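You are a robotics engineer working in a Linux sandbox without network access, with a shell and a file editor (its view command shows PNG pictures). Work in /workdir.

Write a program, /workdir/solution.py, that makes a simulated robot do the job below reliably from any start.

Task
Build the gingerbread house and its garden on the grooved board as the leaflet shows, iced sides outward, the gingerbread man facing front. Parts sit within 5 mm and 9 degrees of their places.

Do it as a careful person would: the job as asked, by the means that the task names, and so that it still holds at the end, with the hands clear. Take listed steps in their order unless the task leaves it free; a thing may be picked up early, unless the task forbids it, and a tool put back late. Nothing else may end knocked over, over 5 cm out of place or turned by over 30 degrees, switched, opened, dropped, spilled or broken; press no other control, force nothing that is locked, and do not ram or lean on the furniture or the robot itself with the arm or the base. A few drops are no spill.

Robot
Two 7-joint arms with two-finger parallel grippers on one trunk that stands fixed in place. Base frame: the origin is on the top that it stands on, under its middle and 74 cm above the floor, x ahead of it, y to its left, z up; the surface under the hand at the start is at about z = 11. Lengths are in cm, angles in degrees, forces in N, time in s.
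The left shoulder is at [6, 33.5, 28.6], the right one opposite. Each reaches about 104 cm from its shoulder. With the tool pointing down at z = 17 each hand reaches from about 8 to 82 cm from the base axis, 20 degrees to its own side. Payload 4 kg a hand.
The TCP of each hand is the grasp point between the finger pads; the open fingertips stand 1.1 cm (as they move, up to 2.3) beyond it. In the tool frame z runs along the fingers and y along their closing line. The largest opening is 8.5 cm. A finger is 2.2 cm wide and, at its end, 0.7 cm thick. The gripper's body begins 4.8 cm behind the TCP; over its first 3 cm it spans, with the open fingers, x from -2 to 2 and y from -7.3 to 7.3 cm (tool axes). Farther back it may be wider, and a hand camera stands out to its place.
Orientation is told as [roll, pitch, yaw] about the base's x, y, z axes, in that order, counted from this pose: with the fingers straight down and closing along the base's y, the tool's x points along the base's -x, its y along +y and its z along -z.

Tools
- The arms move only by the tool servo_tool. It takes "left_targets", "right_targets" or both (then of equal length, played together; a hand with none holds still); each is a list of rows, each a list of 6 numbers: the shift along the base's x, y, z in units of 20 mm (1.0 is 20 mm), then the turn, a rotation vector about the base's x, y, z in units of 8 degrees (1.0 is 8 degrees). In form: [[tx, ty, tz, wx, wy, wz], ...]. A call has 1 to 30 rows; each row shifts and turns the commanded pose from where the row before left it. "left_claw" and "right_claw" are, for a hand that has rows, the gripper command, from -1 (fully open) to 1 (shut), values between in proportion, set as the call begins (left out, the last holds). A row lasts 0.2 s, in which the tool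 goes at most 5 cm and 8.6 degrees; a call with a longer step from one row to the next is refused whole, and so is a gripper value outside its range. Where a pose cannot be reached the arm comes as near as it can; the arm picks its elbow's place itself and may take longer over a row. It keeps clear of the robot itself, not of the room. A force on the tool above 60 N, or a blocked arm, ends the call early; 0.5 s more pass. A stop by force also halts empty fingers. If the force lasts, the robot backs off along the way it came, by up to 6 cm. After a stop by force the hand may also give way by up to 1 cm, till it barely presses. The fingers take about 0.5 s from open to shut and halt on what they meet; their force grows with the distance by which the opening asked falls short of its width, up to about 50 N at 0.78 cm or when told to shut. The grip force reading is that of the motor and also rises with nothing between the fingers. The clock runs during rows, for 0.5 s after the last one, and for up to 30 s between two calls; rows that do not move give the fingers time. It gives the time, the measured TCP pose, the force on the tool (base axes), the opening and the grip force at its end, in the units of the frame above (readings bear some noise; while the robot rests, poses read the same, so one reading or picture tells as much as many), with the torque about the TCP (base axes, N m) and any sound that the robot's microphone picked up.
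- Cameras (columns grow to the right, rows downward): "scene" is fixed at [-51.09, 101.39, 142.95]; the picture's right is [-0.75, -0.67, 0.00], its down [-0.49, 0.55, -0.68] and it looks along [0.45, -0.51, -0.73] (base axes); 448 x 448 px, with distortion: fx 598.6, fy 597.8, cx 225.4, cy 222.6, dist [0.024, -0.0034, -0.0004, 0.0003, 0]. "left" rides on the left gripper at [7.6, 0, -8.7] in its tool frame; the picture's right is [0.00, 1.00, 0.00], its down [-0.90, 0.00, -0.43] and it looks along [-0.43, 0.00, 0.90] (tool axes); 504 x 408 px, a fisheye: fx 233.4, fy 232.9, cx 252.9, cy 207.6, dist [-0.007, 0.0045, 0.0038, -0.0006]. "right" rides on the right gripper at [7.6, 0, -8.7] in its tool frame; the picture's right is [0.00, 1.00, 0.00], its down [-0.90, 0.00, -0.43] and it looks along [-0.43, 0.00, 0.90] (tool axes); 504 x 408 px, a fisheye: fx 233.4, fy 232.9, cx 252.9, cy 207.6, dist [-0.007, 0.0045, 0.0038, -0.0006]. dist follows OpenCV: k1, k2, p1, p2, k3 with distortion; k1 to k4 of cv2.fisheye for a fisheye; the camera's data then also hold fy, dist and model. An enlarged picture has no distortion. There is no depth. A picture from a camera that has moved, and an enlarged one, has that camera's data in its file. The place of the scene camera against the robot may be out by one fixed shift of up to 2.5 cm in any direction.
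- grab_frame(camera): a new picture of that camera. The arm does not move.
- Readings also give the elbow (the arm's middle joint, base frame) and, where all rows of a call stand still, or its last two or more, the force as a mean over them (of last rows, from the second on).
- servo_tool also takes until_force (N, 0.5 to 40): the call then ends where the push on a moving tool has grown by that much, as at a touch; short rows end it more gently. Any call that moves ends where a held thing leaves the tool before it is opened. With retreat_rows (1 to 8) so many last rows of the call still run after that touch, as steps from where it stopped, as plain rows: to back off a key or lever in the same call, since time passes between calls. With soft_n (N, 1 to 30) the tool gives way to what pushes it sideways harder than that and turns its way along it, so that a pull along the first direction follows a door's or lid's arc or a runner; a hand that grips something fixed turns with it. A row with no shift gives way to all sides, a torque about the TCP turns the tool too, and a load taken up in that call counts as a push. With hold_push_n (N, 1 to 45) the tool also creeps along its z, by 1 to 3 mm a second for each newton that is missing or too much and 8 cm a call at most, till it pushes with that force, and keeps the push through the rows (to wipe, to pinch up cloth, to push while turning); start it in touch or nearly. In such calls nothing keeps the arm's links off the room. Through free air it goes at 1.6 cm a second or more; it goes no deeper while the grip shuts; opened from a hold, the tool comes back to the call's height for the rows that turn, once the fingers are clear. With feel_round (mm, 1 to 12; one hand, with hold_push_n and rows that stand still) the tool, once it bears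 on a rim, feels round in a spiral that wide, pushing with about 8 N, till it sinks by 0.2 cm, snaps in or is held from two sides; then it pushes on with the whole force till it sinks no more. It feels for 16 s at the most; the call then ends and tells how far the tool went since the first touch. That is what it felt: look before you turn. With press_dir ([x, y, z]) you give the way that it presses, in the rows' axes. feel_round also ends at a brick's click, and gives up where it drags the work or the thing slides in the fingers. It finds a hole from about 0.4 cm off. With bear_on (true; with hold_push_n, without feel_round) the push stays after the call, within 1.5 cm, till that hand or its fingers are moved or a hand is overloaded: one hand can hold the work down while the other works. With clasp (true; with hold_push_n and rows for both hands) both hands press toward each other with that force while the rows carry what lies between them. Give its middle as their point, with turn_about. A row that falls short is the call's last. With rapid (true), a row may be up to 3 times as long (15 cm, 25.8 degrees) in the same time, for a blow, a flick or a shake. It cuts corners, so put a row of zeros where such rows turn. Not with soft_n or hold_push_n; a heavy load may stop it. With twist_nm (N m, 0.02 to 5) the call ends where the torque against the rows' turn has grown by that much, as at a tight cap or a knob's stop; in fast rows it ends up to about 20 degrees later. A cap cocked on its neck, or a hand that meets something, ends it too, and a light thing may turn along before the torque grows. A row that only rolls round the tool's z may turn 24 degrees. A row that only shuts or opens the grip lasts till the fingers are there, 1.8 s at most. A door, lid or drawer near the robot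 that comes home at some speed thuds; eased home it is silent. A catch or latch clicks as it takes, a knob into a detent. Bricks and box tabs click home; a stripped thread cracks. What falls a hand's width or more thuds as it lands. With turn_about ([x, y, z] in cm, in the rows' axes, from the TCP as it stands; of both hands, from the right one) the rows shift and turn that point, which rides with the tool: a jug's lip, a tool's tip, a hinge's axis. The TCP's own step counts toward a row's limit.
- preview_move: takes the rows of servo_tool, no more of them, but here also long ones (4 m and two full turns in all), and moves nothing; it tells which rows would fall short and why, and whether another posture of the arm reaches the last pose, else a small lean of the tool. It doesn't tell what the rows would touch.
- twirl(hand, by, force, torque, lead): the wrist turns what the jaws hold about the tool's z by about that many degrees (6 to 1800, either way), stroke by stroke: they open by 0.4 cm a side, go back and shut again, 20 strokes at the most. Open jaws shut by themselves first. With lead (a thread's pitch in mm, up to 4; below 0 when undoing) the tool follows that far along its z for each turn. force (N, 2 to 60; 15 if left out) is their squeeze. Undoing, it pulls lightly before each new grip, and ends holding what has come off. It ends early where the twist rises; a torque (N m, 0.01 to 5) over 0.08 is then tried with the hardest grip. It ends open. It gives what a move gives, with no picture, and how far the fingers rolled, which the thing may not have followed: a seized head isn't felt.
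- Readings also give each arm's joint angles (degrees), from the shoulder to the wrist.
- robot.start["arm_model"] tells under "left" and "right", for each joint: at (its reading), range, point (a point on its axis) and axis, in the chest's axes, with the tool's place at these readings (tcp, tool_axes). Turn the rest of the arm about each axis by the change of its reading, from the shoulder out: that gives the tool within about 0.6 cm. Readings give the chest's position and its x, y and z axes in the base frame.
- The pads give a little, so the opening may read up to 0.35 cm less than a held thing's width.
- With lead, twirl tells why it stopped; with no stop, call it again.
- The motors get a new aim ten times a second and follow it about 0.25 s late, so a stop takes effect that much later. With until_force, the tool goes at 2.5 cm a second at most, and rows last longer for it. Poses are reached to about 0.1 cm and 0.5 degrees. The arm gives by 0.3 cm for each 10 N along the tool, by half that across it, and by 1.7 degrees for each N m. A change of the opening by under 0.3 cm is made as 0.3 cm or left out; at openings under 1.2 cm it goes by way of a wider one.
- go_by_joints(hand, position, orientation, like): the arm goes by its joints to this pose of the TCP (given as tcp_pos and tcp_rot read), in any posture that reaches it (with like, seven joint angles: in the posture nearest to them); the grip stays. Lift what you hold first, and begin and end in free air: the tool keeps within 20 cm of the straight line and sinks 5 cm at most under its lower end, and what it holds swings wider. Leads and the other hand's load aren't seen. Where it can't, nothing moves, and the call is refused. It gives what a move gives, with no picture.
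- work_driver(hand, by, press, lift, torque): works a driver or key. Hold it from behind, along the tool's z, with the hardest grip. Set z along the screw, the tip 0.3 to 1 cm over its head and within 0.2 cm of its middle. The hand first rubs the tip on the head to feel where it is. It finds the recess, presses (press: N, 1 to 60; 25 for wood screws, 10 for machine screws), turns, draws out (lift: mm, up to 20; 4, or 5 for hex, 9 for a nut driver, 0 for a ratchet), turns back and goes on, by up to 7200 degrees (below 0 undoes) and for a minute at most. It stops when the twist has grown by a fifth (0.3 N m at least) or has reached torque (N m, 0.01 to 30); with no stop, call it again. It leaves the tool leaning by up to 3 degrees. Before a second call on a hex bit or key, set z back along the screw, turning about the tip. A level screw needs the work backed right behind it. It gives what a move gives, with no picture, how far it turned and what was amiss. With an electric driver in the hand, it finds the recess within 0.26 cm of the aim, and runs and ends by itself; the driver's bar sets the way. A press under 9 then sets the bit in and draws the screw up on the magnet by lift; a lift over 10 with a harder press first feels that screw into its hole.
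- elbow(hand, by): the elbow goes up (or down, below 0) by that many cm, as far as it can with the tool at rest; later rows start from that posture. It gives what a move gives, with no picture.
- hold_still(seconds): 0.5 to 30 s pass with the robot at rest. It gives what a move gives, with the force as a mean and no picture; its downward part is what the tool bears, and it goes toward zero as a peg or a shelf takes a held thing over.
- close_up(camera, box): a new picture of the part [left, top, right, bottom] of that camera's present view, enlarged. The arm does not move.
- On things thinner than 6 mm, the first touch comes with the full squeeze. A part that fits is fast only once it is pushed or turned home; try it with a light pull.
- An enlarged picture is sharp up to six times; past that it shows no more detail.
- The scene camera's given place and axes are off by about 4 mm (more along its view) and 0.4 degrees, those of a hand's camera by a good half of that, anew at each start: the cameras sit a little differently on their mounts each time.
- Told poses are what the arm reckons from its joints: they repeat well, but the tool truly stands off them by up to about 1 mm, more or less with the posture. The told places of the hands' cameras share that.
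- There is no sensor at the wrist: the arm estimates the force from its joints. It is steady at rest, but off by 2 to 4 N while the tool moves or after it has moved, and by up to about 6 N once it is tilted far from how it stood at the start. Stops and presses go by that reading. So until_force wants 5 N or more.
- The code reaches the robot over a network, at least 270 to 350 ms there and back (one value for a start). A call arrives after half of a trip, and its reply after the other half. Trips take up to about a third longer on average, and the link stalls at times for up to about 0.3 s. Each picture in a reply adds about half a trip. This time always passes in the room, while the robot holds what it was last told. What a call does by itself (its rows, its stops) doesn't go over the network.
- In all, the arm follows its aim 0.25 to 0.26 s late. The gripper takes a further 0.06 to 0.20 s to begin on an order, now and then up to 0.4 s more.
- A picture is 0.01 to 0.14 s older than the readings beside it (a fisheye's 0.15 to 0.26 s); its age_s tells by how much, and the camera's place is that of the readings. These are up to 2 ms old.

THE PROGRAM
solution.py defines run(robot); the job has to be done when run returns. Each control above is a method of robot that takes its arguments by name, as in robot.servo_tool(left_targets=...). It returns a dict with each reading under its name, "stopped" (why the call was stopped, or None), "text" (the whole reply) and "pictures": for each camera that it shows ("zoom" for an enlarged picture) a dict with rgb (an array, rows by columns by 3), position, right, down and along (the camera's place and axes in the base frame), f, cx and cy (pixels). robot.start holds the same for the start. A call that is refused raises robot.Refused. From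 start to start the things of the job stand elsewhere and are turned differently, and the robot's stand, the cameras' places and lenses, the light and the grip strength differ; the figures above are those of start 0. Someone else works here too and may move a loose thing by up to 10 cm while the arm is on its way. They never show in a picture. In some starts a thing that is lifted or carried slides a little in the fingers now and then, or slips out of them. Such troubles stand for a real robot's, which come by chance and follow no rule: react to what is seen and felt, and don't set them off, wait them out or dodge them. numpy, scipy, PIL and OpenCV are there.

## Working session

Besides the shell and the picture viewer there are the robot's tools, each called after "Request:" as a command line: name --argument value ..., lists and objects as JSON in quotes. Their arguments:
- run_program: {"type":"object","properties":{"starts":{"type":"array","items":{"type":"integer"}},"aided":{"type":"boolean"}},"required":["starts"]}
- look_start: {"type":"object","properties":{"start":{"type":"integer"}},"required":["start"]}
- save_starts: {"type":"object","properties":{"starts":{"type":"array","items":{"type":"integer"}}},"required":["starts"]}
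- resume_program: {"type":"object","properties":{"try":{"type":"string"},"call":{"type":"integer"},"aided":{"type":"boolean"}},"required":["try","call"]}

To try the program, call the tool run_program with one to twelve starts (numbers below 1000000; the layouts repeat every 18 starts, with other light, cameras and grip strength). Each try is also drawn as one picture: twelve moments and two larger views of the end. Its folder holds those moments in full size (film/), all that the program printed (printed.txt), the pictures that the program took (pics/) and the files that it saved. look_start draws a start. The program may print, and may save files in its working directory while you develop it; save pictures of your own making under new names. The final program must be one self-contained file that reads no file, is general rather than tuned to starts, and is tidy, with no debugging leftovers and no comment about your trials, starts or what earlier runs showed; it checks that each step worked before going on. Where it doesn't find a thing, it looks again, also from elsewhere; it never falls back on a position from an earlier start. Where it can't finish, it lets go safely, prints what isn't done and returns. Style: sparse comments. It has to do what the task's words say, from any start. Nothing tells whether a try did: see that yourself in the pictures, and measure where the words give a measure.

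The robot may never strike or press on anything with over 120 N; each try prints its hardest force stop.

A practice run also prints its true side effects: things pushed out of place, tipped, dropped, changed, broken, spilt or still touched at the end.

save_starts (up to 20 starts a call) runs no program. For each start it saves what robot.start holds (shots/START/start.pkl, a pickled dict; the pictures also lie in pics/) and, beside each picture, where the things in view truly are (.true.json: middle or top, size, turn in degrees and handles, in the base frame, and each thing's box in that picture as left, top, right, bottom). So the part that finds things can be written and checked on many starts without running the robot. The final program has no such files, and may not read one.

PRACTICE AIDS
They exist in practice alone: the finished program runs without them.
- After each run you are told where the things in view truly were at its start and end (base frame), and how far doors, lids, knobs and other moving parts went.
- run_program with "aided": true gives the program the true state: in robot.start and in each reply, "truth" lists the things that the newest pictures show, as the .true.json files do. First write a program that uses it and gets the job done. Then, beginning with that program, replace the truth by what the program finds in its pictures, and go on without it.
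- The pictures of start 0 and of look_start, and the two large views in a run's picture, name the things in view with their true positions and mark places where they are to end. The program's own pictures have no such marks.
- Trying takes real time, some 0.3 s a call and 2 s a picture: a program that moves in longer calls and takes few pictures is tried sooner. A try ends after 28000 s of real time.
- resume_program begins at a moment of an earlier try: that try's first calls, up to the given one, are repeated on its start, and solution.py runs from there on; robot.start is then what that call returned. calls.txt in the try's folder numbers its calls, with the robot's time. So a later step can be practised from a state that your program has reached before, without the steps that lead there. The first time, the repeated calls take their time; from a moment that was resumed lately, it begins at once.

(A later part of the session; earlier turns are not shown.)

View /workdir/dev/a.png

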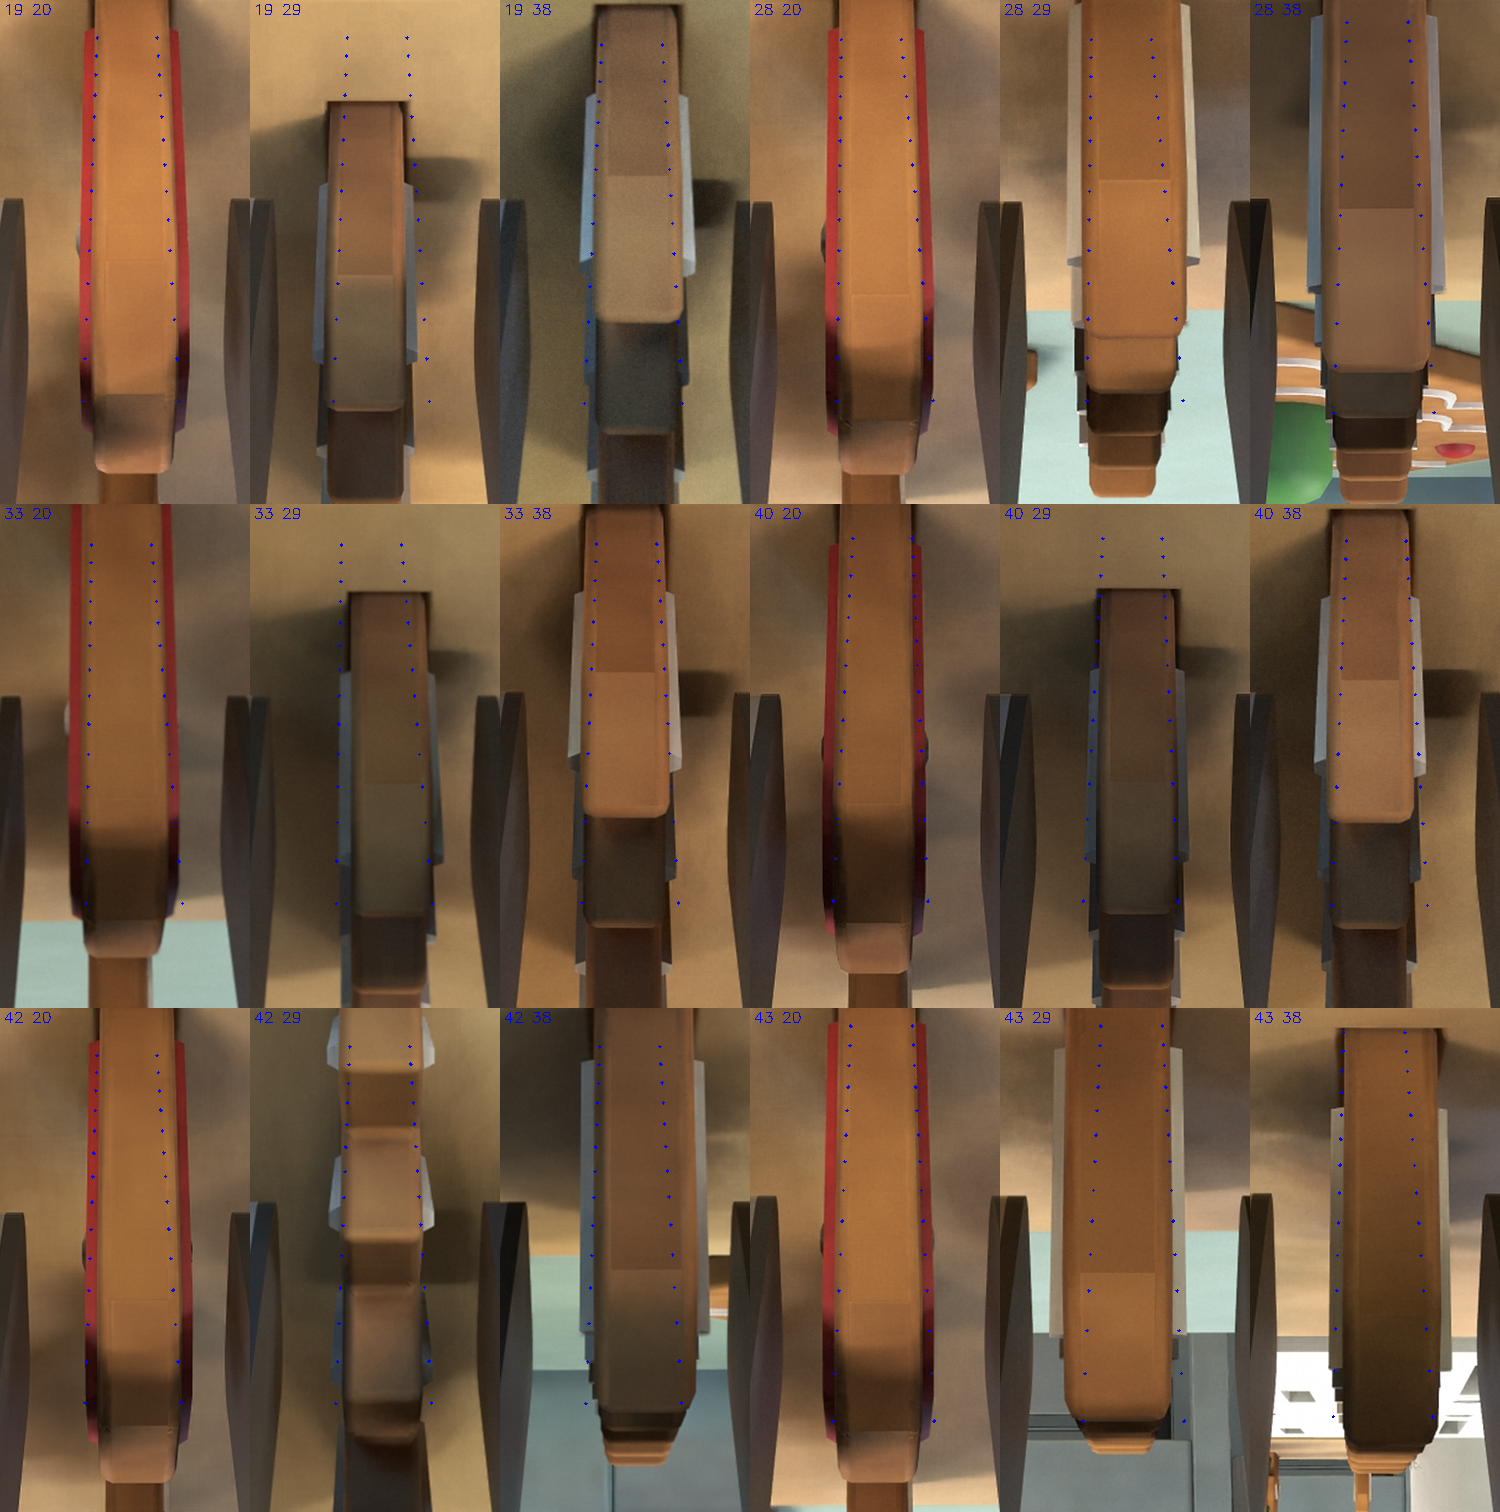

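```bash
cd /workdir; wc -l src/*; cat dev/mk.sh; cat dev/wrap.py; cat src/m0_geom.py src/m3_arm.py
```

```text
  124 src/m0_geom.py
  229 src/m1_shapes.py
  220 src/m2_vision.py
  185 src/m3_arm.py
  132 src/m4_scene.py
  412 src/m5_plan.py
  448 src/m6_job.py
 1750 total
#!/bin/bash
cd /workdir; cat src/m*.py dev/wrap.py > solution.py; [ -n "$1" ] && echo "$1" >> solution.py; python3 -m py_compile solution.py && echo built; date


# ================= development wrapper
import pickle as _pk, time as _tm, traceback as _tb
LIMIT = 99
_log, _notes, _snaps, _B = [], [], [], [None]
class _Done(Exception): pass
class _Rec:
    def __init__(s, robot): s._r, s.start, s.Refused = robot, robot.start, robot.Refused
    def __getattr__(s, name):
        def call(**k):
            try: r = getattr(s._r, name)(**k)
            except s._r.Refused as e:
                _log.append((name, k, dict(refused=str(e)))); raise
            q = dict(r); q['pictures'] = {c: {a: b for a, b in p.items() if a != 'rgb'} for c, p in r.get('pictures', {}).items()}
            _log.append((name, k, q)); return r
        return call
def _f(v, n=2): return '(' + ' '.join(f'{x:.{n}f}' for x in np.ravel(v)) + ')'
def _d(a, b):
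    d = difference(a, b); return _f(d[:3]) + _f(np.degrees(d[3:]), 1)
def _truth(shape, pose):
    for n, k, r in _log[::-1]:
        if r.get('truth'):
            c = carry(pose, shape.middle); t = min(r['truth'], key=lambda t: np.linalg.norm(c - t['centre']))
            return f" T {t['name'][:9]}{_f(_B[0].scene.board[:3,:3].T @ (t['centre'] - c), 2)} y{wrap(t['yaw']-heading(pose)):.0f} t{t['tilt']}" if np.linalg.norm(c - t['centre']) < 3 else ''
    return ''
def _force(h): return _f(next(r for n, k, r in _log[::-1] if h + '_wrist_force' in r)[h + '_wrist_force'], 1)
def report(tag, *a):
    b = _B[0]; rig = b.rig; s = ''
    if tag == 'plan':
        p = a[0]; s = f"== {p.part.kind} {p.hand} g{_f(p.grasp.pose[:3,3],1)} z{_f(p.grasp.pose[:3,2])} at {_f(p.part.pose[:2,3],0)} to {_f((inverse(b.scene.board)@p.target)[:2,3],1)} j{_f(rig.joints[p.hand],0)}"
    elif tag in ('again', 'near'): s = _d(a[1], a[0].pose) + _truth(a[0].shape, a[0].pose)
    elif tag == 'down': return HOOK and HOOK(tag, *a)
    elif tag == 'sighted': s = f"{a[2].found}/{a[2].expected}"
    elif tag == 'grip': s = f"{rig.opening[a[0]]:.2f} {rig.squeeze[a[0]]:.1f}N F{_force(a[0])} {rig.stopped or ''}"
    elif tag == 'register': s = f"{a[0]} {a[2].found}/{a[2].expected} {_d(b.scene.board, a[2].pose)}"
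    elif tag in ('inspect', 'hover', 'probe', 'released', 'verify'):
        p, views, seen, ref = a[:4]
        if tag == 'released': p = Plan('left', p, None, None, None); s = p.part.kind[:7] + ' '
        s += f"{seen.found}/{seen.expected} {_d(ref, seen.pose)} sd{_f(np.sqrt(np.diag(seen.covariance))[:3])}{_truth(p.part.shape, seen.pose)}" + (f" g{rig.opening[p.hand]:.2f}/{rig.squeeze[p.hand]:.1f}" if p.grasp else '')
        if tag == 'hover': s += f" L{a[4].found}"
        if tag == 'probe': s += f" RISE {a[4]:.2f} dF {a[5]:.1f}"
    elif tag == 'felt': s = f'{a[0]} {a[1]:.1f}' + (' MISS' if a[1] > 2.3 else '')
    elif tag == 'steer':
        p, goal, held = a; s = _d(goal @ held, rig.tools[p.hand] @ held) + f" F{_force(p.hand)} {rig.stopped or ''}"
    else: s = ' '.join(map(str, a))
    if _log and _log[-1][2].get('heard'): s += f" HEARD {_log[-1][2]['heard']}"
    t = next((r['time_s'] for n, k, r in _log[::-1] if 'time_s' in r), 0)
    _notes.append(f'{len(_log)} {t:.0f}s {tag} {s}')
    if HOOK: HOOK(tag, *a)
HOOK = None
_init, _fetch, _run = Builder.__init__, Builder.choose, run
def _init2(s, robot): _B[0] = s; _init(s, robot)
def _fetch2(s, kind):
    sc = s.scene
    if sum(p.place is not None for p in sc.parts) >= LIMIT: raise _Done()
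    _snaps.append(dict(call=len(_log), board=sc.board, leaflet=sc.leaflet, racks=dict(sc.racks), mounts=s.rig.mounts, kind=kind,
        parts=[(p.kind, p.pose, p.home, None if p.place is None else [x is p.place for x in PLACES[p.kind]].index(True)) for p in sc.parts]))
    return _fetch(s, kind)
Builder.__init__, Builder.choose = _init2, _fetch2
INJECT, _tried, _off, _insert, _hover = [], set(), [None], Builder.feel_in, Planner.hover
def _insert2(s):
    key = round(s.rig.robot.start['left_tcp_pos'][0], 2)
    if key in INJECT and s.plan.place.probes and id(s.plan.place) not in _tried:
        rng = np.random.default_rng(len(_tried) + int(key * 100)); _tried.add(id(s.plan.place))
        d = np.zeros(3); d[1 if s.plan.part.kind in ('wall', 'plain gable', 'doorway gable') or rng.random() < .6 else 0] = rng.choice([-1, 1]) * rng.choice([.15, .2, .3])
        report('inject', d); _off[0] = s.plan.target[:3, :3] @ d
    try: return _insert(s)
    finally: _off[0] = None
def _hover2(s, *a): return _hover(s, *a) if _off[0] is None else shift(*_off[0]) @ _hover(s, *a)
Builder.feel_in, Planner.hover = _insert2, _hover2
SKIP = ()
_complete = Builder.complete
def _complete2(s, kind):
    if kind in SKIP: return
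    return _complete(s, kind)
Builder.complete = _complete2
def run(robot):
    try: _run(_Rec(robot))
    except _Done: pass
    except Exception: print(_tb.format_exc()[-700:])
    finally:
        print('placed', sum(p.place is not None for p in _B[0].scene.parts))
        if type(robot).__name__ != 'Replay':
            _pk.dump(dict(log=_log, snaps=_snaps, start={k: ({c: {a: b for a, b in p.items() if a != 'rgb'} for c, p in v.items()} if k == 'pictures' else v) for k, v in robot.start.items()}), open('log.pkl', 'wb'))
            open('notes.txt', 'w').write('\n'.join(_notes) + '\n')
"""Builds the gingerbread house and its garden. Lengths are in cm, poses are 4x4 matrices."""
import itertools
from collections import Counter, namedtuple
from contextlib import suppress
from functools import cache, cached_property

import cv2
import numpy as np
from scipy.optimize import least_squares
from scipy.spatial.transform import Rotation

HANDS = ("left", "right")
OTHER = {"left": "right", "right": "left"}
SIDE = {"left": 1.0, "right": -1.0}


class Trouble(Exception):
    """A step did not work."""


class Impasse(Trouble):
    """Trying the step again would not help."""


# ---------------------------------------------------------------- geometry

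def rodrigues(vector):
    return cv2.Rodrigues(np.asarray(vector, float))[0]


def rotvec(matrix):
    sine = np.array([matrix[2, 1] - matrix[1, 2], matrix[0, 2] - matrix[2, 0], matrix[1, 0] - matrix[0, 1]]) / 2
    size, cosine = np.linalg.norm(sine), (np.trace(matrix[:3, :3]) - 1) / 2
    if cosine < -0.99:
        return Rotation.from_matrix(matrix[:3, :3]).as_rotvec()
    return sine * np.arctan2(size, cosine) / max(size, 1e-15)


def frame(rotation, position):
    pose = np.eye(4)
    pose[:3, :3], pose[:3, 3] = rotation, position
    return pose


def shift(x=0.0, y=0.0, z=0.0):
    return frame(np.eye(3), (x, y, z))


def turn(axis, degrees):
    return frame(rodrigues(np.eye(3)["xyz".index(axis)] * np.radians(degrees)), 0.0)


def nudge(six):
    return frame(rodrigues(six[3:]), six[:3])


def inverse(pose):
    return frame(pose[:3, :3].T, -pose[:3, :3].T @ pose[:3, 3])


def carry(pose, points):
    return np.asarray(points, float) @ pose[:3, :3].T + pose[:3, 3]


def difference(a, b):
    """Shift and turn from pose a to pose b, in a's axes."""
    step = inverse(a) @ b
    return np.r_[step[:3, 3], rotvec(step)]


def stride(a, b):
    """Shift and turn from pose a to pose b, in the base's axes."""
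    return np.r_[b[:3, 3] - a[:3, 3], rotvec(b[:3, :3] @ a[:3, :3].T)]


def close(a, b, distance, degrees=2.0):
    step = stride(a, b)
    return np.linalg.norm(step[:3]) < distance and np.degrees(np.linalg.norm(step[3:])) < degrees


def blend(a, b, fraction):
    step = stride(a, b) * fraction
    return frame(rodrigues(step[3:]) @ a[:3, :3], a[:3, 3] + step[:3])


def lifted(pose, z):
    return shift(z=max(0.0, z - pose[2, 3])) @ pose


def unit(vectors):
    return vectors / (np.linalg.norm(vectors, axis=-1, keepdims=True) + 1e-12)


def heading(pose):
    return np.degrees(np.arctan2(pose[1, 0], pose[0, 0]))


def level(pose, z=0.0):
    return shift(pose[0, 3], pose[1, 3], z) @ turn("z", heading(pose))


def wrap(degrees):
    return (degrees + 180.0) % 360.0 - 180.0


def rectangle(x0, x1, y0, y1):
    return [(x0, y0), (x1, y0), (x1, y1), (x0, y1)]


def circle(radius, x=0.0, y=0.0, corners=20):
    angles = np.arange(corners) * 2 * np.pi / corners
    return np.c_[x + radius * np.cos(angles), y + radius * np.sin(angles)]


def mirrored(half):
    return list(half) + [(-x, y) for x, y in reversed(half) if x]


def spread(a, b, spacing, inset=0.0):
    length = np.linalg.norm(b - a)
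    inset = min(inset, 0.45 * length)
    count = max(1, round((length - 2 * inset) / spacing))
    along = inset + (np.arange(count) + 0.5) / count * (length - 2 * inset)
    return a + along[:, None] * (b - a) / length


# ---------------------------------------------------------------- arms

DOWN = turn("y", 180)
BALL_RADII = np.array([5.0, 7.5, 7.5, 6.0] + [6.0] * 7)


def hand_at(position, yaw, lean=0.0):
    """A tool pose with the fingers down, then leaned so that its camera looks farther out."""
    return shift(*position) @ turn("z", yaw) @ turn("y", -lean) @ DOWN


def paced(keys, pace=1.0):
    """Poses a row apart along the keys, easing in and out."""
    steps = [stride(a, b) for a, b in zip(keys, keys[1:])]
    lengths = [max(np.linalg.norm(s[:3]) / 4.6, np.degrees(np.linalg.norm(s[3:])) / 8.0, 1e-6) for s in steps]
    marks = np.r_[0.0, np.cumsum(lengths)] / pace
    shares = np.ones(int(np.ceil(marks[-1] + 0.999)))
    shares[[0, -1]] = 0.5
    places = np.interp(np.cumsum(shares) / shares.sum() * marks[-1], marks, np.arange(len(keys)))
    starts = np.minimum(places.astype(int), len(keys) - 2)
    return [blend(keys[i], keys[i + 1], place - i) for i, place in zip(starts, places)]


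class Arm:
    """The kinematics of one arm, with joint angles in degrees."""

    def __init__(self, hand, start):
        model = start["arm_model"][hand]
        chest = frame(np.transpose(start["chest axes"]), start["chest position"])
        self.side, self.at, self.limits = SIDE[hand], np.array(model["at"]), np.array(model["range"])
        self.points = carry(chest, model["point"])
        self.axes = unit(np.array(model["axis"]) @ chest[:3, :3].T)
        self.tool = chest @ frame(Rotation.from_matrix(np.transpose(model["tool_axes"])).as_matrix(), model["tcp"])
        self.shoulder = self.points[1]
        self.links = np.linalg.norm(np.diff([*self.points[1::2], self.tool[:3, 3]], axis=0), axis=1)

    def forward(self, joints):
        motion, points, axes = np.eye(4), np.empty((7, 3)), np.empty((7, 3))
        for i, angle in enumerate(np.radians(joints - self.at)):
            points[i], axes[i] = carry(motion, self.points[i]), motion[:3, :3] @ self.axes[i]
            rotation = rodrigues(self.axes[i] * angle)
            motion = motion @ frame(rotation, self.points[i] - rotation @ self.points[i])
        return motion @ self.tool, points, axes

    def posture(self, tool):
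        """Roughly the joint angles that reach the pose with the elbow at its highest."""
        upper, fore, hand = self.links
        x, y, z = tool[:3, 3] - hand * tool[:3, 2] - self.shoulder
        bend = np.arccos(np.clip((x * x + y * y + z * z - upper ** 2 - fore ** 2) / (2 * upper * fore), -1, 1))
        swing = np.arctan2(y, x)
        pitch = np.arctan2(np.hypot(x, y), z) - np.arctan2(fore * np.sin(bend), upper + fore * np.cos(bend))
        wrist = (rodrigues([0, 0, swing]) @ rodrigues([0, pitch + bend, 0])).T @ tool[:3, :3] * [-1, -1, 1]
        roll, flex = np.arctan2(wrist[1, 2], wrist[0, 2]), np.arccos(np.clip(wrist[2, 2], -1, 1))
        twist = np.arctan2(wrist[2, 1], -wrist[2, 0])
        return np.degrees([-self.side * swing, pitch, 0.0, bend, self.side * roll, flex, self.side * twist])

    def slack(self, joints):
        """Degrees to the nearest joint limit, stretched elbow or straight wrist."""
        limits = np.minimum(joints - self.limits[:, 0], self.limits[:, 1] - joints).min()
        return min(limits, joints[3] - 15.0, abs(joints[5]) - 8.0)

    def toward(self, joints, goal):
        """The least change of the joints that reaches the goal, as the servo makes it."""
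        for _ in range(2):
            tool, points, axes = self.forward(joints)
            jacobian = np.vstack([np.cross(axes, tool[:3, 3] - points).T, axes.T])
            joints = joints + np.degrees(np.linalg.lstsq(jacobian, stride(tool, goal), rcond=None)[0])
        return joints

    def follow(self, joints, poses, slack):
        """The postures along the poses, or None if the arm can't get through them with so much slack."""
        trail, least = [joints], min(slack, self.slack(joints) - 0.5)
        for goal in poses:
            trail.append(self.toward(trail[-1], goal))
            if self.slack(trail[-1]) < least or np.abs(trail[-1] - trail[-2]).max() > 35.0:
                return None
        return trail

    def sweep(self, joints, goal):
        """Poses from a posture to the goal that go round the arm's own base, folded in, and unwind the wrist."""
        start, end = self.forward(joints)[0], self.toward(self.posture(goal), goal)
        poses = []
        for fraction in np.linspace(0.0, 1.0, 13)[1:-1]:
            shares = np.full(7, fraction)
            shares[1::2] += np.sign(end[3] - joints[3]) * fraction * (1.0 - fraction)
            poses.append(self.forward(joints + shares * (end - joints))[0])
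            poses[-1][2, 3] = start[2, 3] + shares[1] * (goal[2, 3] - start[2, 3])
        return poses + [goal]

    def links_in_view(self, joints):
        points = self.forward(joints)[1]
        along = unit(points[3] - points[1])
        across = unit(np.cross(along, [1.0, 0.0, 0.01]))
        upper_arm = frame(np.c_[across, np.cross(along, across), along], points[1])
        return [(COLUMN, shift(*self.points[0, :2])), (UPPER_ARM, upper_arm)]

    def balls(self, joints):
        """Centres of the balls that cover the hand, the forearm and the upper arm."""
        tool, points, _ = self.forward(joints)
        hand = carry(tool, [(0, 0, -1), (0, 0, -8), (4, 0, -14), (0, 0, -23)])
        return np.r_[hand, np.linspace(points[5], points[3], 4), np.linspace(points[3], points[1], 5)[1:-1]]


class Rig:
    """The robot, moved by poses. aims holds the poses that the hands were last told."""

    def __init__(self, robot):
        self.robot = robot
        self.arms = {hand: Arm(hand, robot.start) for hand in HANDS}
        self.lenses = {hand: View(robot.start["pictures"][hand]) for hand in HANDS}
        self.mounts = dict.fromkeys(HANDS, MOUNT)
        self.read(robot.start)
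        self.aims = dict(self.tools)

    def read(self, reply):
        self.stopped = reply["stopped"]
        self.joints, self.opening, self.squeeze, self.force = (
            {hand: np.array(reply[f"{hand}_{key}"]) for hand in HANDS}
            for key in ("joint angles", "opening", "gripper_force", "wrist_force"))
        self.tools = {
            hand: frame(Rotation.from_euler("xyz", reply[f"{hand}_tcp_rot"], degrees=True).as_matrix(),
                        reply[f"{hand}_tcp_pos"]) @ DOWN for hand in HANDS}

    def call(self, control, **arguments):
        try:
            self.read(getattr(self.robot, control)(**arguments))
        except self.robot.Refused as refusal:
            raise Trouble(f"a move was refused: {refusal}") from refusal

    def at(self, hand, goal):
        return close(self.tools[hand], goal, 0.5)

    def move(self, paths, openings=None, rest=0, **options):
        """Plays the hands' poses together, a row each, and then rests for so many rows."""
        openings = openings or {}
        count = max(map(len, paths.values()), default=0) + rest
        rows = {}
        for hand in {*paths, *openings}:
            poses = [self.aims[hand], *paths.get(hand, [])]
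            poses += poses[-1:] * (count + 1 - len(poses))
            rows[hand] = np.array([stride(a, b) for a, b in zip(poses, poses[1:])]) / np.repeat([2, np.radians(8)], 3)
        options.update({f"{hand}_claw": float(1 - 2 * min(gap, WIDEST) / WIDEST) for hand, gap in openings.items()})
        for chunk in np.array_split(np.arange(count), -(-count // 30)):
            self.call("servo_tool", **{f"{hand}_targets": rows[hand][chunk].round(5).tolist() for hand in rows},
                      **options)
            options = {key: value for key, value in options.items() if not key.endswith("claw")}
            if self.stopped:
                self.aims.update({hand: self.tools[hand] for hand in rows})
                return
        for hand, path in paths.items():
            if path:
                self.aims[hand] = blend(path[-1], self.tools[hand], 0.2 if self.at(hand, path[-1]) else 1.0)

    def jump(self, hand, tool):
        """Goes to the pose by the joints, which also brings the elbow back to the top."""
        angles = Rotation.from_matrix((tool @ DOWN)[:3, :3]).as_euler("xyz", degrees=True)
        self.call("go_by_joints", hand=hand, position=tool[:3, 3].tolist(), orientation=angles.tolist(),
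                  like=self.arms[hand].posture(tool).tolist())
        self.aims[hand] = self.tools[hand]
        if self.stopped:
            raise Impasse(self.stopped)

    def look(self, hand, points=None):
        """A picture of the hand's camera, enlarged to the points if they are given."""
        if points is None:
            picture = self.robot.grab_frame(camera=hand)["pictures"][hand]
        else:
            lens = self.lenses[hand]
            lens.pose = self.tools[hand] @ self.mounts[hand]
            pixels = lens.project(points)
            half = np.clip(np.ptp(pixels, axis=0).max() / 2 + 12, 42, 170)
            middle = np.clip((pixels.min(0) + pixels.max(0)) / 2, half, lens.size - half)
            window = np.r_[middle - half, middle + half].astype(int).tolist()
            picture = self.robot.close_up(camera=hand, box=window)["pictures"]["zoom"]
        view = View(picture, self.mounts[hand])
        self.tools[hand] = view.tool
        view.own = self.body(hand)
        return view.hide([])

    def body(self, camera):
        """The solids of the robot that can come into that hand's pictures."""
        hands = [(gripper(round(float(self.opening[hand]), 1), hand != camera), self.tools[hand]) for hand in HANDS]
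        return hands + [link for hand in HANDS for link in self.arms[hand].links_in_view(self.joints[hand])]
```

```bash
cd /workdir; cat src/m6_job.py
```

```text
# ---------------------------------------------------------------- the job

RESTS_ON = {"roof": ("plain gable", "doorway gable", "wall"), "chimney": ("roof",), "upper tree": ("lower tree",)}


def report(*words):
    pass


class Builder:
    """plan is that of the part in the fingers, if there is one, and held is that part's pose in the tool frame."""

    def __init__(self, robot):
        self.rig = Rig(robot)
        self.scene = Scene(self.rig.arms)
        self.planner = Planner(self.rig.arms, self.scene)
        self.errors = {}
        self.plan = self.held = self.origin = self.tries = None

    # ---- moving

    def move(self, hand, keys, pace, opening=None, **options):
        rig = self.rig
        rig.move({hand: paced([rig.aims[hand], *keys], pace)}, {} if opening is None else {hand: opening}, **options)
        self.check(hand, keys[-1])

    def check(self, hand, goal):
        if self.rig.stopped or not self.rig.at(hand, goal):
            raise Trouble(self.rig.stopped or "the hand fell short")

    def travel(self, trip, openings=None):
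        if not trip:
            raise Trouble("there is no clear way")
        for move in trip:
            paths = {hand: route.poses for hand, route in move.items() if route.poses}
            if paths:
                self.rig.move(paths, {hand: gap for hand, gap in (openings or {}).items() if hand in paths}, rest=1)
            for hand, path in paths.items():
                self.check(hand, path[-1])

    def go(self, hand, goal):
        """Takes a hand to the goal, with the part that it holds or else open."""
        planner, plan = self.planner, self.plan
        bodies = hand_with(plan.grasp.width, plan.part, self.held) if plan else hand_with(WIDEST)
        self.travel(planner.warily(planner.going, hand, self.rig.joints, goal, bodies, plan and plan.part),
                    {each: WIDEST for each in HANDS if not (plan and each == hand)})

    def swing_in(self, hand):
        """Poses that lift an arm that points outward and swing it ahead about its shoulder, away from the room."""
        arm, joints, keys = self.rig.arms[hand], self.rig.joints[hand].copy(), [self.rig.tools[hand]]
        x, y, _ = arm.forward(joints)[1][5] - arm.shoulder
        outward = SIDE[hand] * np.degrees(np.arctan2(y, x))
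        if outward > 25.0:
            for index, by in [(1, -np.clip(joints[1], -10.0, 10.0))] * 4 + [(0, (outward - 15.0) / 3)] * 12:
                joints[index] += by / 4
                keys.append(arm.forward(joints)[0])
        return paced(keys + [lifted(keys[-1], 38.0)], 0.6)

    def inmost_first(self, hands):
        return sorted(hands, key=lambda hand: SIDE[hand] * self.rig.tools[hand][1, 3])

    def get_ready(self):
        """Brings both hands in over the table, from wherever they start, and shuts them."""
        self.rig.move({hand: self.swing_in(hand) for hand in HANDS})
        for hand in self.inmost_first(HANDS):
            self.rig.jump(hand, ready(hand))
        self.rig.move({}, dict.fromkeys(HANDS, 0.0), rest=1)

    def regroup(self, hands):
        """Raises empty hands and unwinds their arms."""
        rig = self.rig
        for hand in self.inmost_first(hands):
            bodies = hand_with(round(float(rig.opening[hand]), 1))
            ends = self.planner.escapes(hand, rig.tools[hand], bodies, self.scene.solids(), 30.0)
            if ends and not rig.at(hand, ends[0]):
                rig.move({hand: paced([rig.aims[hand], ends[0]], 0.6)})
            if not ends or rig.tools[hand][2, 3] < 25.0:
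                raise Trouble("a hand is hemmed in")
            rig.move({hand: self.swing_in(hand)})
            rig.jump(hand, ready(hand))

    # ---- looking

    def survey(self):
        rig, scene = self.rig, self.scene
        views = {hand: [rig.look(hand)] for hand in HANDS}
        if not scene.find_fixtures([views[hand][0] for hand in HANDS]):
            rig.move({hand: paced([rig.aims[hand], shift(-4.0, 0.0, 8.0) @ rig.aims[hand]]) for hand in HANDS}, rest=1)
            views = {hand: [*views[hand], rig.look(hand)] for hand in HANDS}
            if not scene.find_fixtures(views["left"] + views["right"]):
                raise Trouble("the board and the racks are not in view")
        for index in range(2):
            rig.move({hand: paced([rig.aims[hand], *arm.sweep(rig.joints[hand], self.planner.lookouts(hand)[index])])
                      for hand, arm in rig.arms.items()}, rest=1)
            for hand in HANDS:
                views[hand].append(rig.look(hand))
        seams = [seam(rig.look(hand, carry(rig.tools[hand], [(1.1, 0.0, 0.0)]))) for hand in HANDS]
        report("seams", [round(carry(MOUNT, s)[1], 3) for s in seams], [[round(carry(MOUNT, seam(v))[1], 3) for v in views[h]] for h in HANDS])
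        rig.mounts, scene.board = calibrate(views, seams, scene.board)
        for hand in HANDS:
            for view in views[hand]:
                view.pose = view.tool @ rig.mounts[hand]
        views = views["left"] + views["right"]
        scene.measure_fixtures(views)
        for kind, count in LOOSE.items():
            scene.find_loose(kind, views, scene.table() + [1, -1, 1, -1], count)
        for kind in LOOSE:
            self.look_for(kind)

    def look_for(self, kind):
        """Searches the table from one lookout after another for the missing parts of that kind."""
        scene, views = self.scene, []
        lookouts = zip(*([(hand, tool) for tool in self.planner.lookouts(hand)] for hand in HANDS))
        for hand, tool in itertools.chain(*lookouts):
            if scene.missing(kind) <= 0:
                return
            with suppress(Trouble):
                self.go(hand, tool)
            views += [self.rig.look(each) for each in HANDS]
            scene.find_loose(kind, views, scene.table() + [1, -1, 1, -1], scene.missing(kind))
            report("look_for", kind, scene.missing(kind))

    def register(self, hand, view):
        """Measures the error of the hand's told pose against the board."""
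        view.hide(self.scene.robot + self.scene.part_solids())
        seen = fit(BOARD, self.scene.board, [view], [0.15, 0.15, 0.15, 0.25, 0.25, 0.25], [0.5, 0.3, 0.15])
        error = self.scene.board @ inverse(seen.pose) if seen.found > 25 and seen.share > 0.5 else np.eye(4)
        self.errors[hand] = (view.tool, error)
        report("register", hand, view, seen)

    def watch(self, hand, part):
        """Both cameras' views of a part by a hand, and that hand's true pose."""
        rig, scene, other = self.rig, self.scene, OTHER[hand]
        own = rig.look(hand)
        if self.plan:
            part.pose = own.tool @ self.held
        self.register(hand, own)
        if other not in self.errors or not rig.at(other, self.errors[other][0]):
            self.register(other, rig.look(other, carry(scene.board, BOARD.corners)))
        side = rig.look(other, part.surround(1.2))
        for each, view in ((hand, own), (other, side)):
            view.pose = self.errors[each][1] @ view.pose
            view.hide(scene.part_solids(part), part=part)
        return [own, side], self.errors[hand][1] @ own.tool

    def overlook(self, hand, behind):
        """Both cameras' views of all that is on the board, with this hand above it."""
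        for way in (behind, 0.0):
            with suppress(Trouble):
                self.go(hand, self.planner.overhead(way))
                break
        points = carry(self.scene.board, [*BOARD.corners, (0.0, 7.5, 18.0)])
        views = [self.rig.look(each, points) for each in HANDS]
        for each, view in zip(HANDS, views):
            self.register(each, view)
            view.pose = self.errors[each][1] @ view.pose
        return views

    # ---- picking

    def choose(self, kind):
        """A plan for a part of that kind: to build it in, or else to set it where it is easier to take."""
        planner = self.planner
        if not self.scene.waiting(kind):
            self.look_for(kind)
        if not self.scene.waiting(kind):
            raise Impasse("it is nowhere to be seen")
        chosen = planner.plan(kind, self.rig.joints, planner.destinations)
        if not chosen:
            self.regroup(HANDS)
            chosen = next(filter(None, (planner.plan(kind, self.rig.joints, ends, spare) for spare in (1.0, 0.0)
                                        for ends in (planner.destinations, planner.asides))), None)
        if not chosen:
            raise Impasse("there is no way to reach it")
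        return chosen

    def fetch(self, plan, trip):
        rig, scene = self.rig, self.scene
        hand, part, grasp = plan[:3]
        planned = part.pose
        report("plan", plan)
        self.travel(trip, {hand: 0.0, OTHER[hand]: WIDEST})
        if rig.opening[hand] > 0.3:
            rig.move({}, {hand: 0.0}, rest=1)
        scene.find_again(part, rig.look(hand), near=False)
        report("again", part, planned)
        if part.shape.miss(part.pose, planned) > 1.0:
            raise Trouble("it has been moved")
        self.move(hand, [backed(part.pose @ grasp.pose)], 0.8, grasp.wide, rest=1)
        before = part.pose
        if not scene.find_again(part, rig.look(hand, None if part.home == "table" else part.surround()), near=True):
            scene.parts.remove(part)
            raise Trouble("it is gone")
        report("near", part, before)
        if part.shape.miss(part.pose, planned) > 1.2:
            raise Trouble("it has been moved")
        tool = part.pose @ grasp.pose
        try:
            if not self.grip(hand, grasp, tool):
                scene.parts.remove(part)
                raise Trouble("it is not whole between the fingers")
        except Trouble:
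            self.withdraw(hand, grasp.wide)
            raise
        if plan.place is IN_RACK:
            plan = plan._replace(target=plan.target @ inverse(planned) @ part.pose)
        self.plan, self.held, self.origin, self.tries = plan, inverse(grasp.pose), part.pose, itertools.count()
        self.move(hand, [raised(tool)], 0.25)

    def grip(self, hand, grasp, tool):
        """Closes the fingers just enough to hold a biscuit without crushing it; tells whether they hold it.

        They keep to the opening asked only if they were shut empty before.
        """
        rig = self.rig
        for less in (0.0, 0.03, 0.06, 0.09):
            if less:
                self.withdraw(hand, grasp.wide)
                for opening in (0.0, grasp.wide):
                    rig.move({}, {hand: opening}, rest=1)
            self.move(hand, [backed(tool), tool], 0.3)
            report("down", hand, grasp)
            rig.move({}, {hand: grasp.ask - less}, rest=2)
            report("grip", hand, grasp)
            if rig.stopped or rig.opening[hand] > grasp.width + 0.15:
                rig.move({hand: []}, rest=3)
                report("grip", hand, grasp)
            if rig.squeeze[hand] > 1.5:
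                break
        return 1.5 < rig.squeeze[hand] < 25.0

    def withdraw(self, hand, opening):
        rig = self.rig
        rig.move({}, {hand: opening}, rest=2)
        rig.move({hand: paced([rig.aims[hand], backed(rig.aims[hand])], 0.3)})

    def show(self):
        """Brings the part before the other hand's camera and measures how it lies in the fingers."""
        hand, part, grasp = self.plan[:3]
        self.go(hand, self.planner.shown(part, self.held))
        views, tool = self.watch(hand, part)
        prior, fits = tool @ inverse(grasp.pose), []
        for swing, first in ((0, 3), (0, 0), (-12, 0), (12, 0), (-25, 0), (25, 0)):
            fits.append(fit(part.shape, tool @ turn("y", swing) @ self.held, views, grasp.play * [1, 1, 1, 1, 3, 1],
                            [0.9, 0.6, 0.35, 0.25, 0.17, 0.12][first:], grasp.pose, prior))
            seen = max(fits, key=merit)
            if not first and seen.share > 0.7:
                break
        report("inspect", self.plan, views, seen, prior)
        if seen.share < 0.35:
            raise Trouble("it is not seen in the fingers")
        self.held = inverse(tool) @ seen.pose

    # ---- placing

    def steer(self, offsets, pace, aside=(0.0, 0.0)):
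        """Takes the part through offsets from its place, as far as the fingers have room."""
        hand, part, grasp, place, target = self.plan
        plan, keys = self.plan._replace(target=target @ shift(*aside)), []
        error = self.errors[hand][1] if place.poses else np.eye(4)
        bodies, solids = hand_with(let_go(grasp)), self.scene.solids(part)
        for offset in offsets:
            tools = [shift(z=short) @ self.planner.hover(plan, offset, self.held) for short in np.arange(0.0, 0.9, 0.1)]
            keys.append(inverse(error) @ next((tool for tool in tools if room([tool], bodies, solids) > 0.1), tools[0]))
        self.rig.move({hand: paced([self.rig.aims[hand], *keys], pace)})
        report("steer", self.plan, keys[-1], self.held)
        self.check(hand, keys[-1])
        return self.rig.force[hand][2]

    def as_held(self, sighting, floor=-1.0, slides=(0.0,)):
        """The part's fit in a sighting, free to have shifted in the fingers."""
        (views, tool), (_, part, grasp, _, _) = sighting, self.plan
        return max((fit(part.shape, shift(z=slide) @ tool @ self.held, views, grasp.play, [0.6, 0.35, 0.2, 0.12],
                        grasp.pose, floor=floor) for slide in slides), key=merit)

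    def take_aim(self):
        """Measures the hovering part against the board."""
        hand, part, grasp = self.plan[:3]
        views, tool = sighting = self.watch(hand, part)
        seen = fit(part.shape, tool @ self.held, views, np.minimum(grasp.play, [0.12, 0.08, 0.12, 0.5, 0.5, 0.5]),
                   [0.4, 0.25, 0.15, 0.1], frame(grasp.pose[:3, :3], part.shape.middle))
        loose = self.as_held(sighting)
        report("hover", self.plan, views, seen, tool @ self.held, loose)
        better = 1.3 * seen.found + 8
        if 0.3 * seen.expected > better or (loose.found > better and part.shape.miss(loose.pose, seen.pose) > 0.45):
            raise Trouble("it has shifted in the fingers")
        self.held = inverse(tool) @ seen.pose

    def feel_in(self):
        """Lowers the part by steps; where a rim stops it, tries again a little aside. Gives that and the free force."""
        place = self.plan.place
        for aside in place.asides[next(self.tries) % len(place.asides)]:
            free = self.steer([place.hovers[-1], place.probes[0]], 0.15, aside)
            for offset in place.probes[1:]:
                force = self.steer([offset], 0.06, aside)
                report("felt", aside, force - free)
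                if force > free + 2.3:
                    break
            else:
                return aside, free
            self.steer(place.hovers[-1:], 0.15, aside)
        raise Trouble("it does not go in")

    def make_up_slide(self, aside, free):
        """A rim may have pushed the part up in the fingers: looks how far, and lowers it by as much."""
        hand, part, _, place, _ = self.plan
        views, tool = sighting = self.watch(hand, part)
        seen = self.as_held(sighting, 1.0, (0.0, 0.6))
        slide = (carry(seen.pose, part.shape.middle) - carry(tool @ self.held, part.shape.middle))[2]
        report("probe", self.plan, views, seen, tool @ self.held, slide, self.rig.force[hand][2] - free)
        if slide > 0.25:
            self.held = inverse(tool) @ shift(z=min(slide, 0.9) - 0.1) @ tool @ self.held
            if self.steer(place.probes[-1:], 0.06, aside) > free + 2.3:
                raise Trouble("it does not go in")

    def lower(self):
        place, aside = self.plan.place, (0.0, 0.0)
        for index, offset in enumerate(place.hovers * bool(place.poses)):
            if index:
                self.steer([offset], 0.1)
            self.take_aim()
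        if place.probes:
            aside, free = self.feel_in()
            if place.poses:
                self.make_up_slide(aside, free)
        self.steer(place.lowering, 0.08, aside)

    def put(self):
        """Takes the held part to where its plan ends, and lets go."""
        rig, planner, plan = self.rig, self.planner, self.plan
        hand, part, grasp, place, target = plan
        if place.poses:
            self.show()
        self.travel(planner.warily(planner.bringing, plan, rig.joints, self.held)
                    or planner.warily(planner.bringing, plan, rig.joints, inverse(grasp.pose)))
        try:
            self.lower()
        except Trouble:
            top = planner.way_down(plan, self.held)[0][2, 3]
            rig.move({hand: paced([rig.aims[hand], lifted(rig.aims[hand], top)], 0.2)})
            raise
        self.plan, part.pose = None, target
        self.withdraw(hand, let_go(grasp))
        if place.poses:
            part.home, part.place = "board", place
            if part.kind in CAUGHT or not self.sits(part, self.watch(hand, part)[0]):
                self.review([part], hand, 16.0 * ("gable" in part.kind))
        elif place is ON_TABLE:
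            part.home = "table"

    def put_back(self):
        """Lets go of the held part where it came from, or else where it can stand."""
        plan, part = self.plan, self.plan.part
        ends = [(0.0, ON_TABLE if part.kind in LOOSE else IN_RACK, self.origin)] * (part.home != "board")
        for _, place, target in ends + self.planner.asides(plan.hand, part)[:8]:
            self.plan = plan._replace(place=place, target=target)
            with suppress(Trouble):
                return self.put()
            if self.plan is None:
                return None
        self.plan = plan
        raise Trouble("there is nowhere to put it down")

    # ---- checking

    def sits(self, part, views):
        """Whether a part that was built in is still at its place, as far as the views can tell."""
        part.seen = self.scene.find_on_board(part, views)
        middle = shift(*part.shape.middle)
        report("released", part, views, part.seen, part.pose)
        return part.seen.expected < 20 or (
            part.seen.share > 0.3 and part.shape.miss(part.seen.pose, part.pose) < 0.9
            and close(part.pose @ middle, part.seen.pose @ middle, 0.5, 8.0))

    def review(self, parts, hand, behind=0.0):
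        """Looks at the parts from above. One that is off its place waits there to be taken again."""
        views = self.overlook(hand, behind)
        for part in [part for part in parts if not self.sits(part, views)]:
            report("off", part.kind)
            if any(each.place and part.kind in RESTS_ON.get(each.kind, ()) for each in self.scene.parts):
                print(f"The {part.kind} may be off its place.")
            elif part.seen.share > 0.3:
                part.pose, part.place = part.seen.pose, None
            else:
                self.scene.parts.remove(part)

    # ---- the whole

    def step(self, kind, setbacks):
        """Builds one part in, or sets it aside. One that keeps failing is put back, to be taken in another way."""
        if self.plan is None:
            plan, trip = self.choose(kind)
            self.planner.failures[plan.hand, id(plan.part), id(plan.grasp)] += setbacks > 1
            self.fetch(plan, trip)
        elif setbacks % 5 == 0:
            self.put_back()
            return
        else:
            self.rig.call("elbow", hand=self.plan.hand, by=30.0)
            if self.planner.stuck(OTHER[self.plan.hand], self.rig.joints):
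                self.regroup([OTHER[self.plan.hand]])
        self.put()

    def complete(self, kind):
        setbacks = 0
        for _ in range(15):
            if not self.planner.vacancies(kind):
                return
            try:
                self.step(kind, setbacks)
            except Impasse as impasse:
                print(f"The {kind} has to wait: {impasse}.")
                return
            except Trouble as trouble:
                report("trouble", trouble)
                setbacks += 1
                if self.plan and self.rig.squeeze[self.plan.hand] < 0.7:
                    self.plan.part.pose, self.plan = self.origin, None
        if self.plan:
            self.put_back()

    def build(self):
        """Goes through the leaflet's steps, and once more for what the review finds amiss."""
        for _ in range(2):
            for kind in PLACES:
                if not any(map(self.planner.vacancies, RESTS_ON.get(kind, ()))):
                    self.complete(kind)
            hand = min(HANDS, key=lambda each: np.linalg.norm(self.rig.tools[each] - self.planner.overhead()))
            self.review([part for part in self.scene.parts if part.place], hand)
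            if not any(map(self.planner.vacancies, PLACES)):
                break


def run(robot):
    builder = Builder(robot)
    try:
        builder.get_ready()
        builder.survey()
        builder.build()
    except Trouble as trouble:
        print("Stopped:", trouble)
    if builder.scene.parts and builder.plan is None:
        with suppress(Trouble):
            builder.regroup(HANDS)
    undone = [kind for kind in PLACES for _ in builder.planner.vacancies(kind)]
    print("Not in place: " + ", ".join(undone) if undone else "The house and its garden are built.")
```

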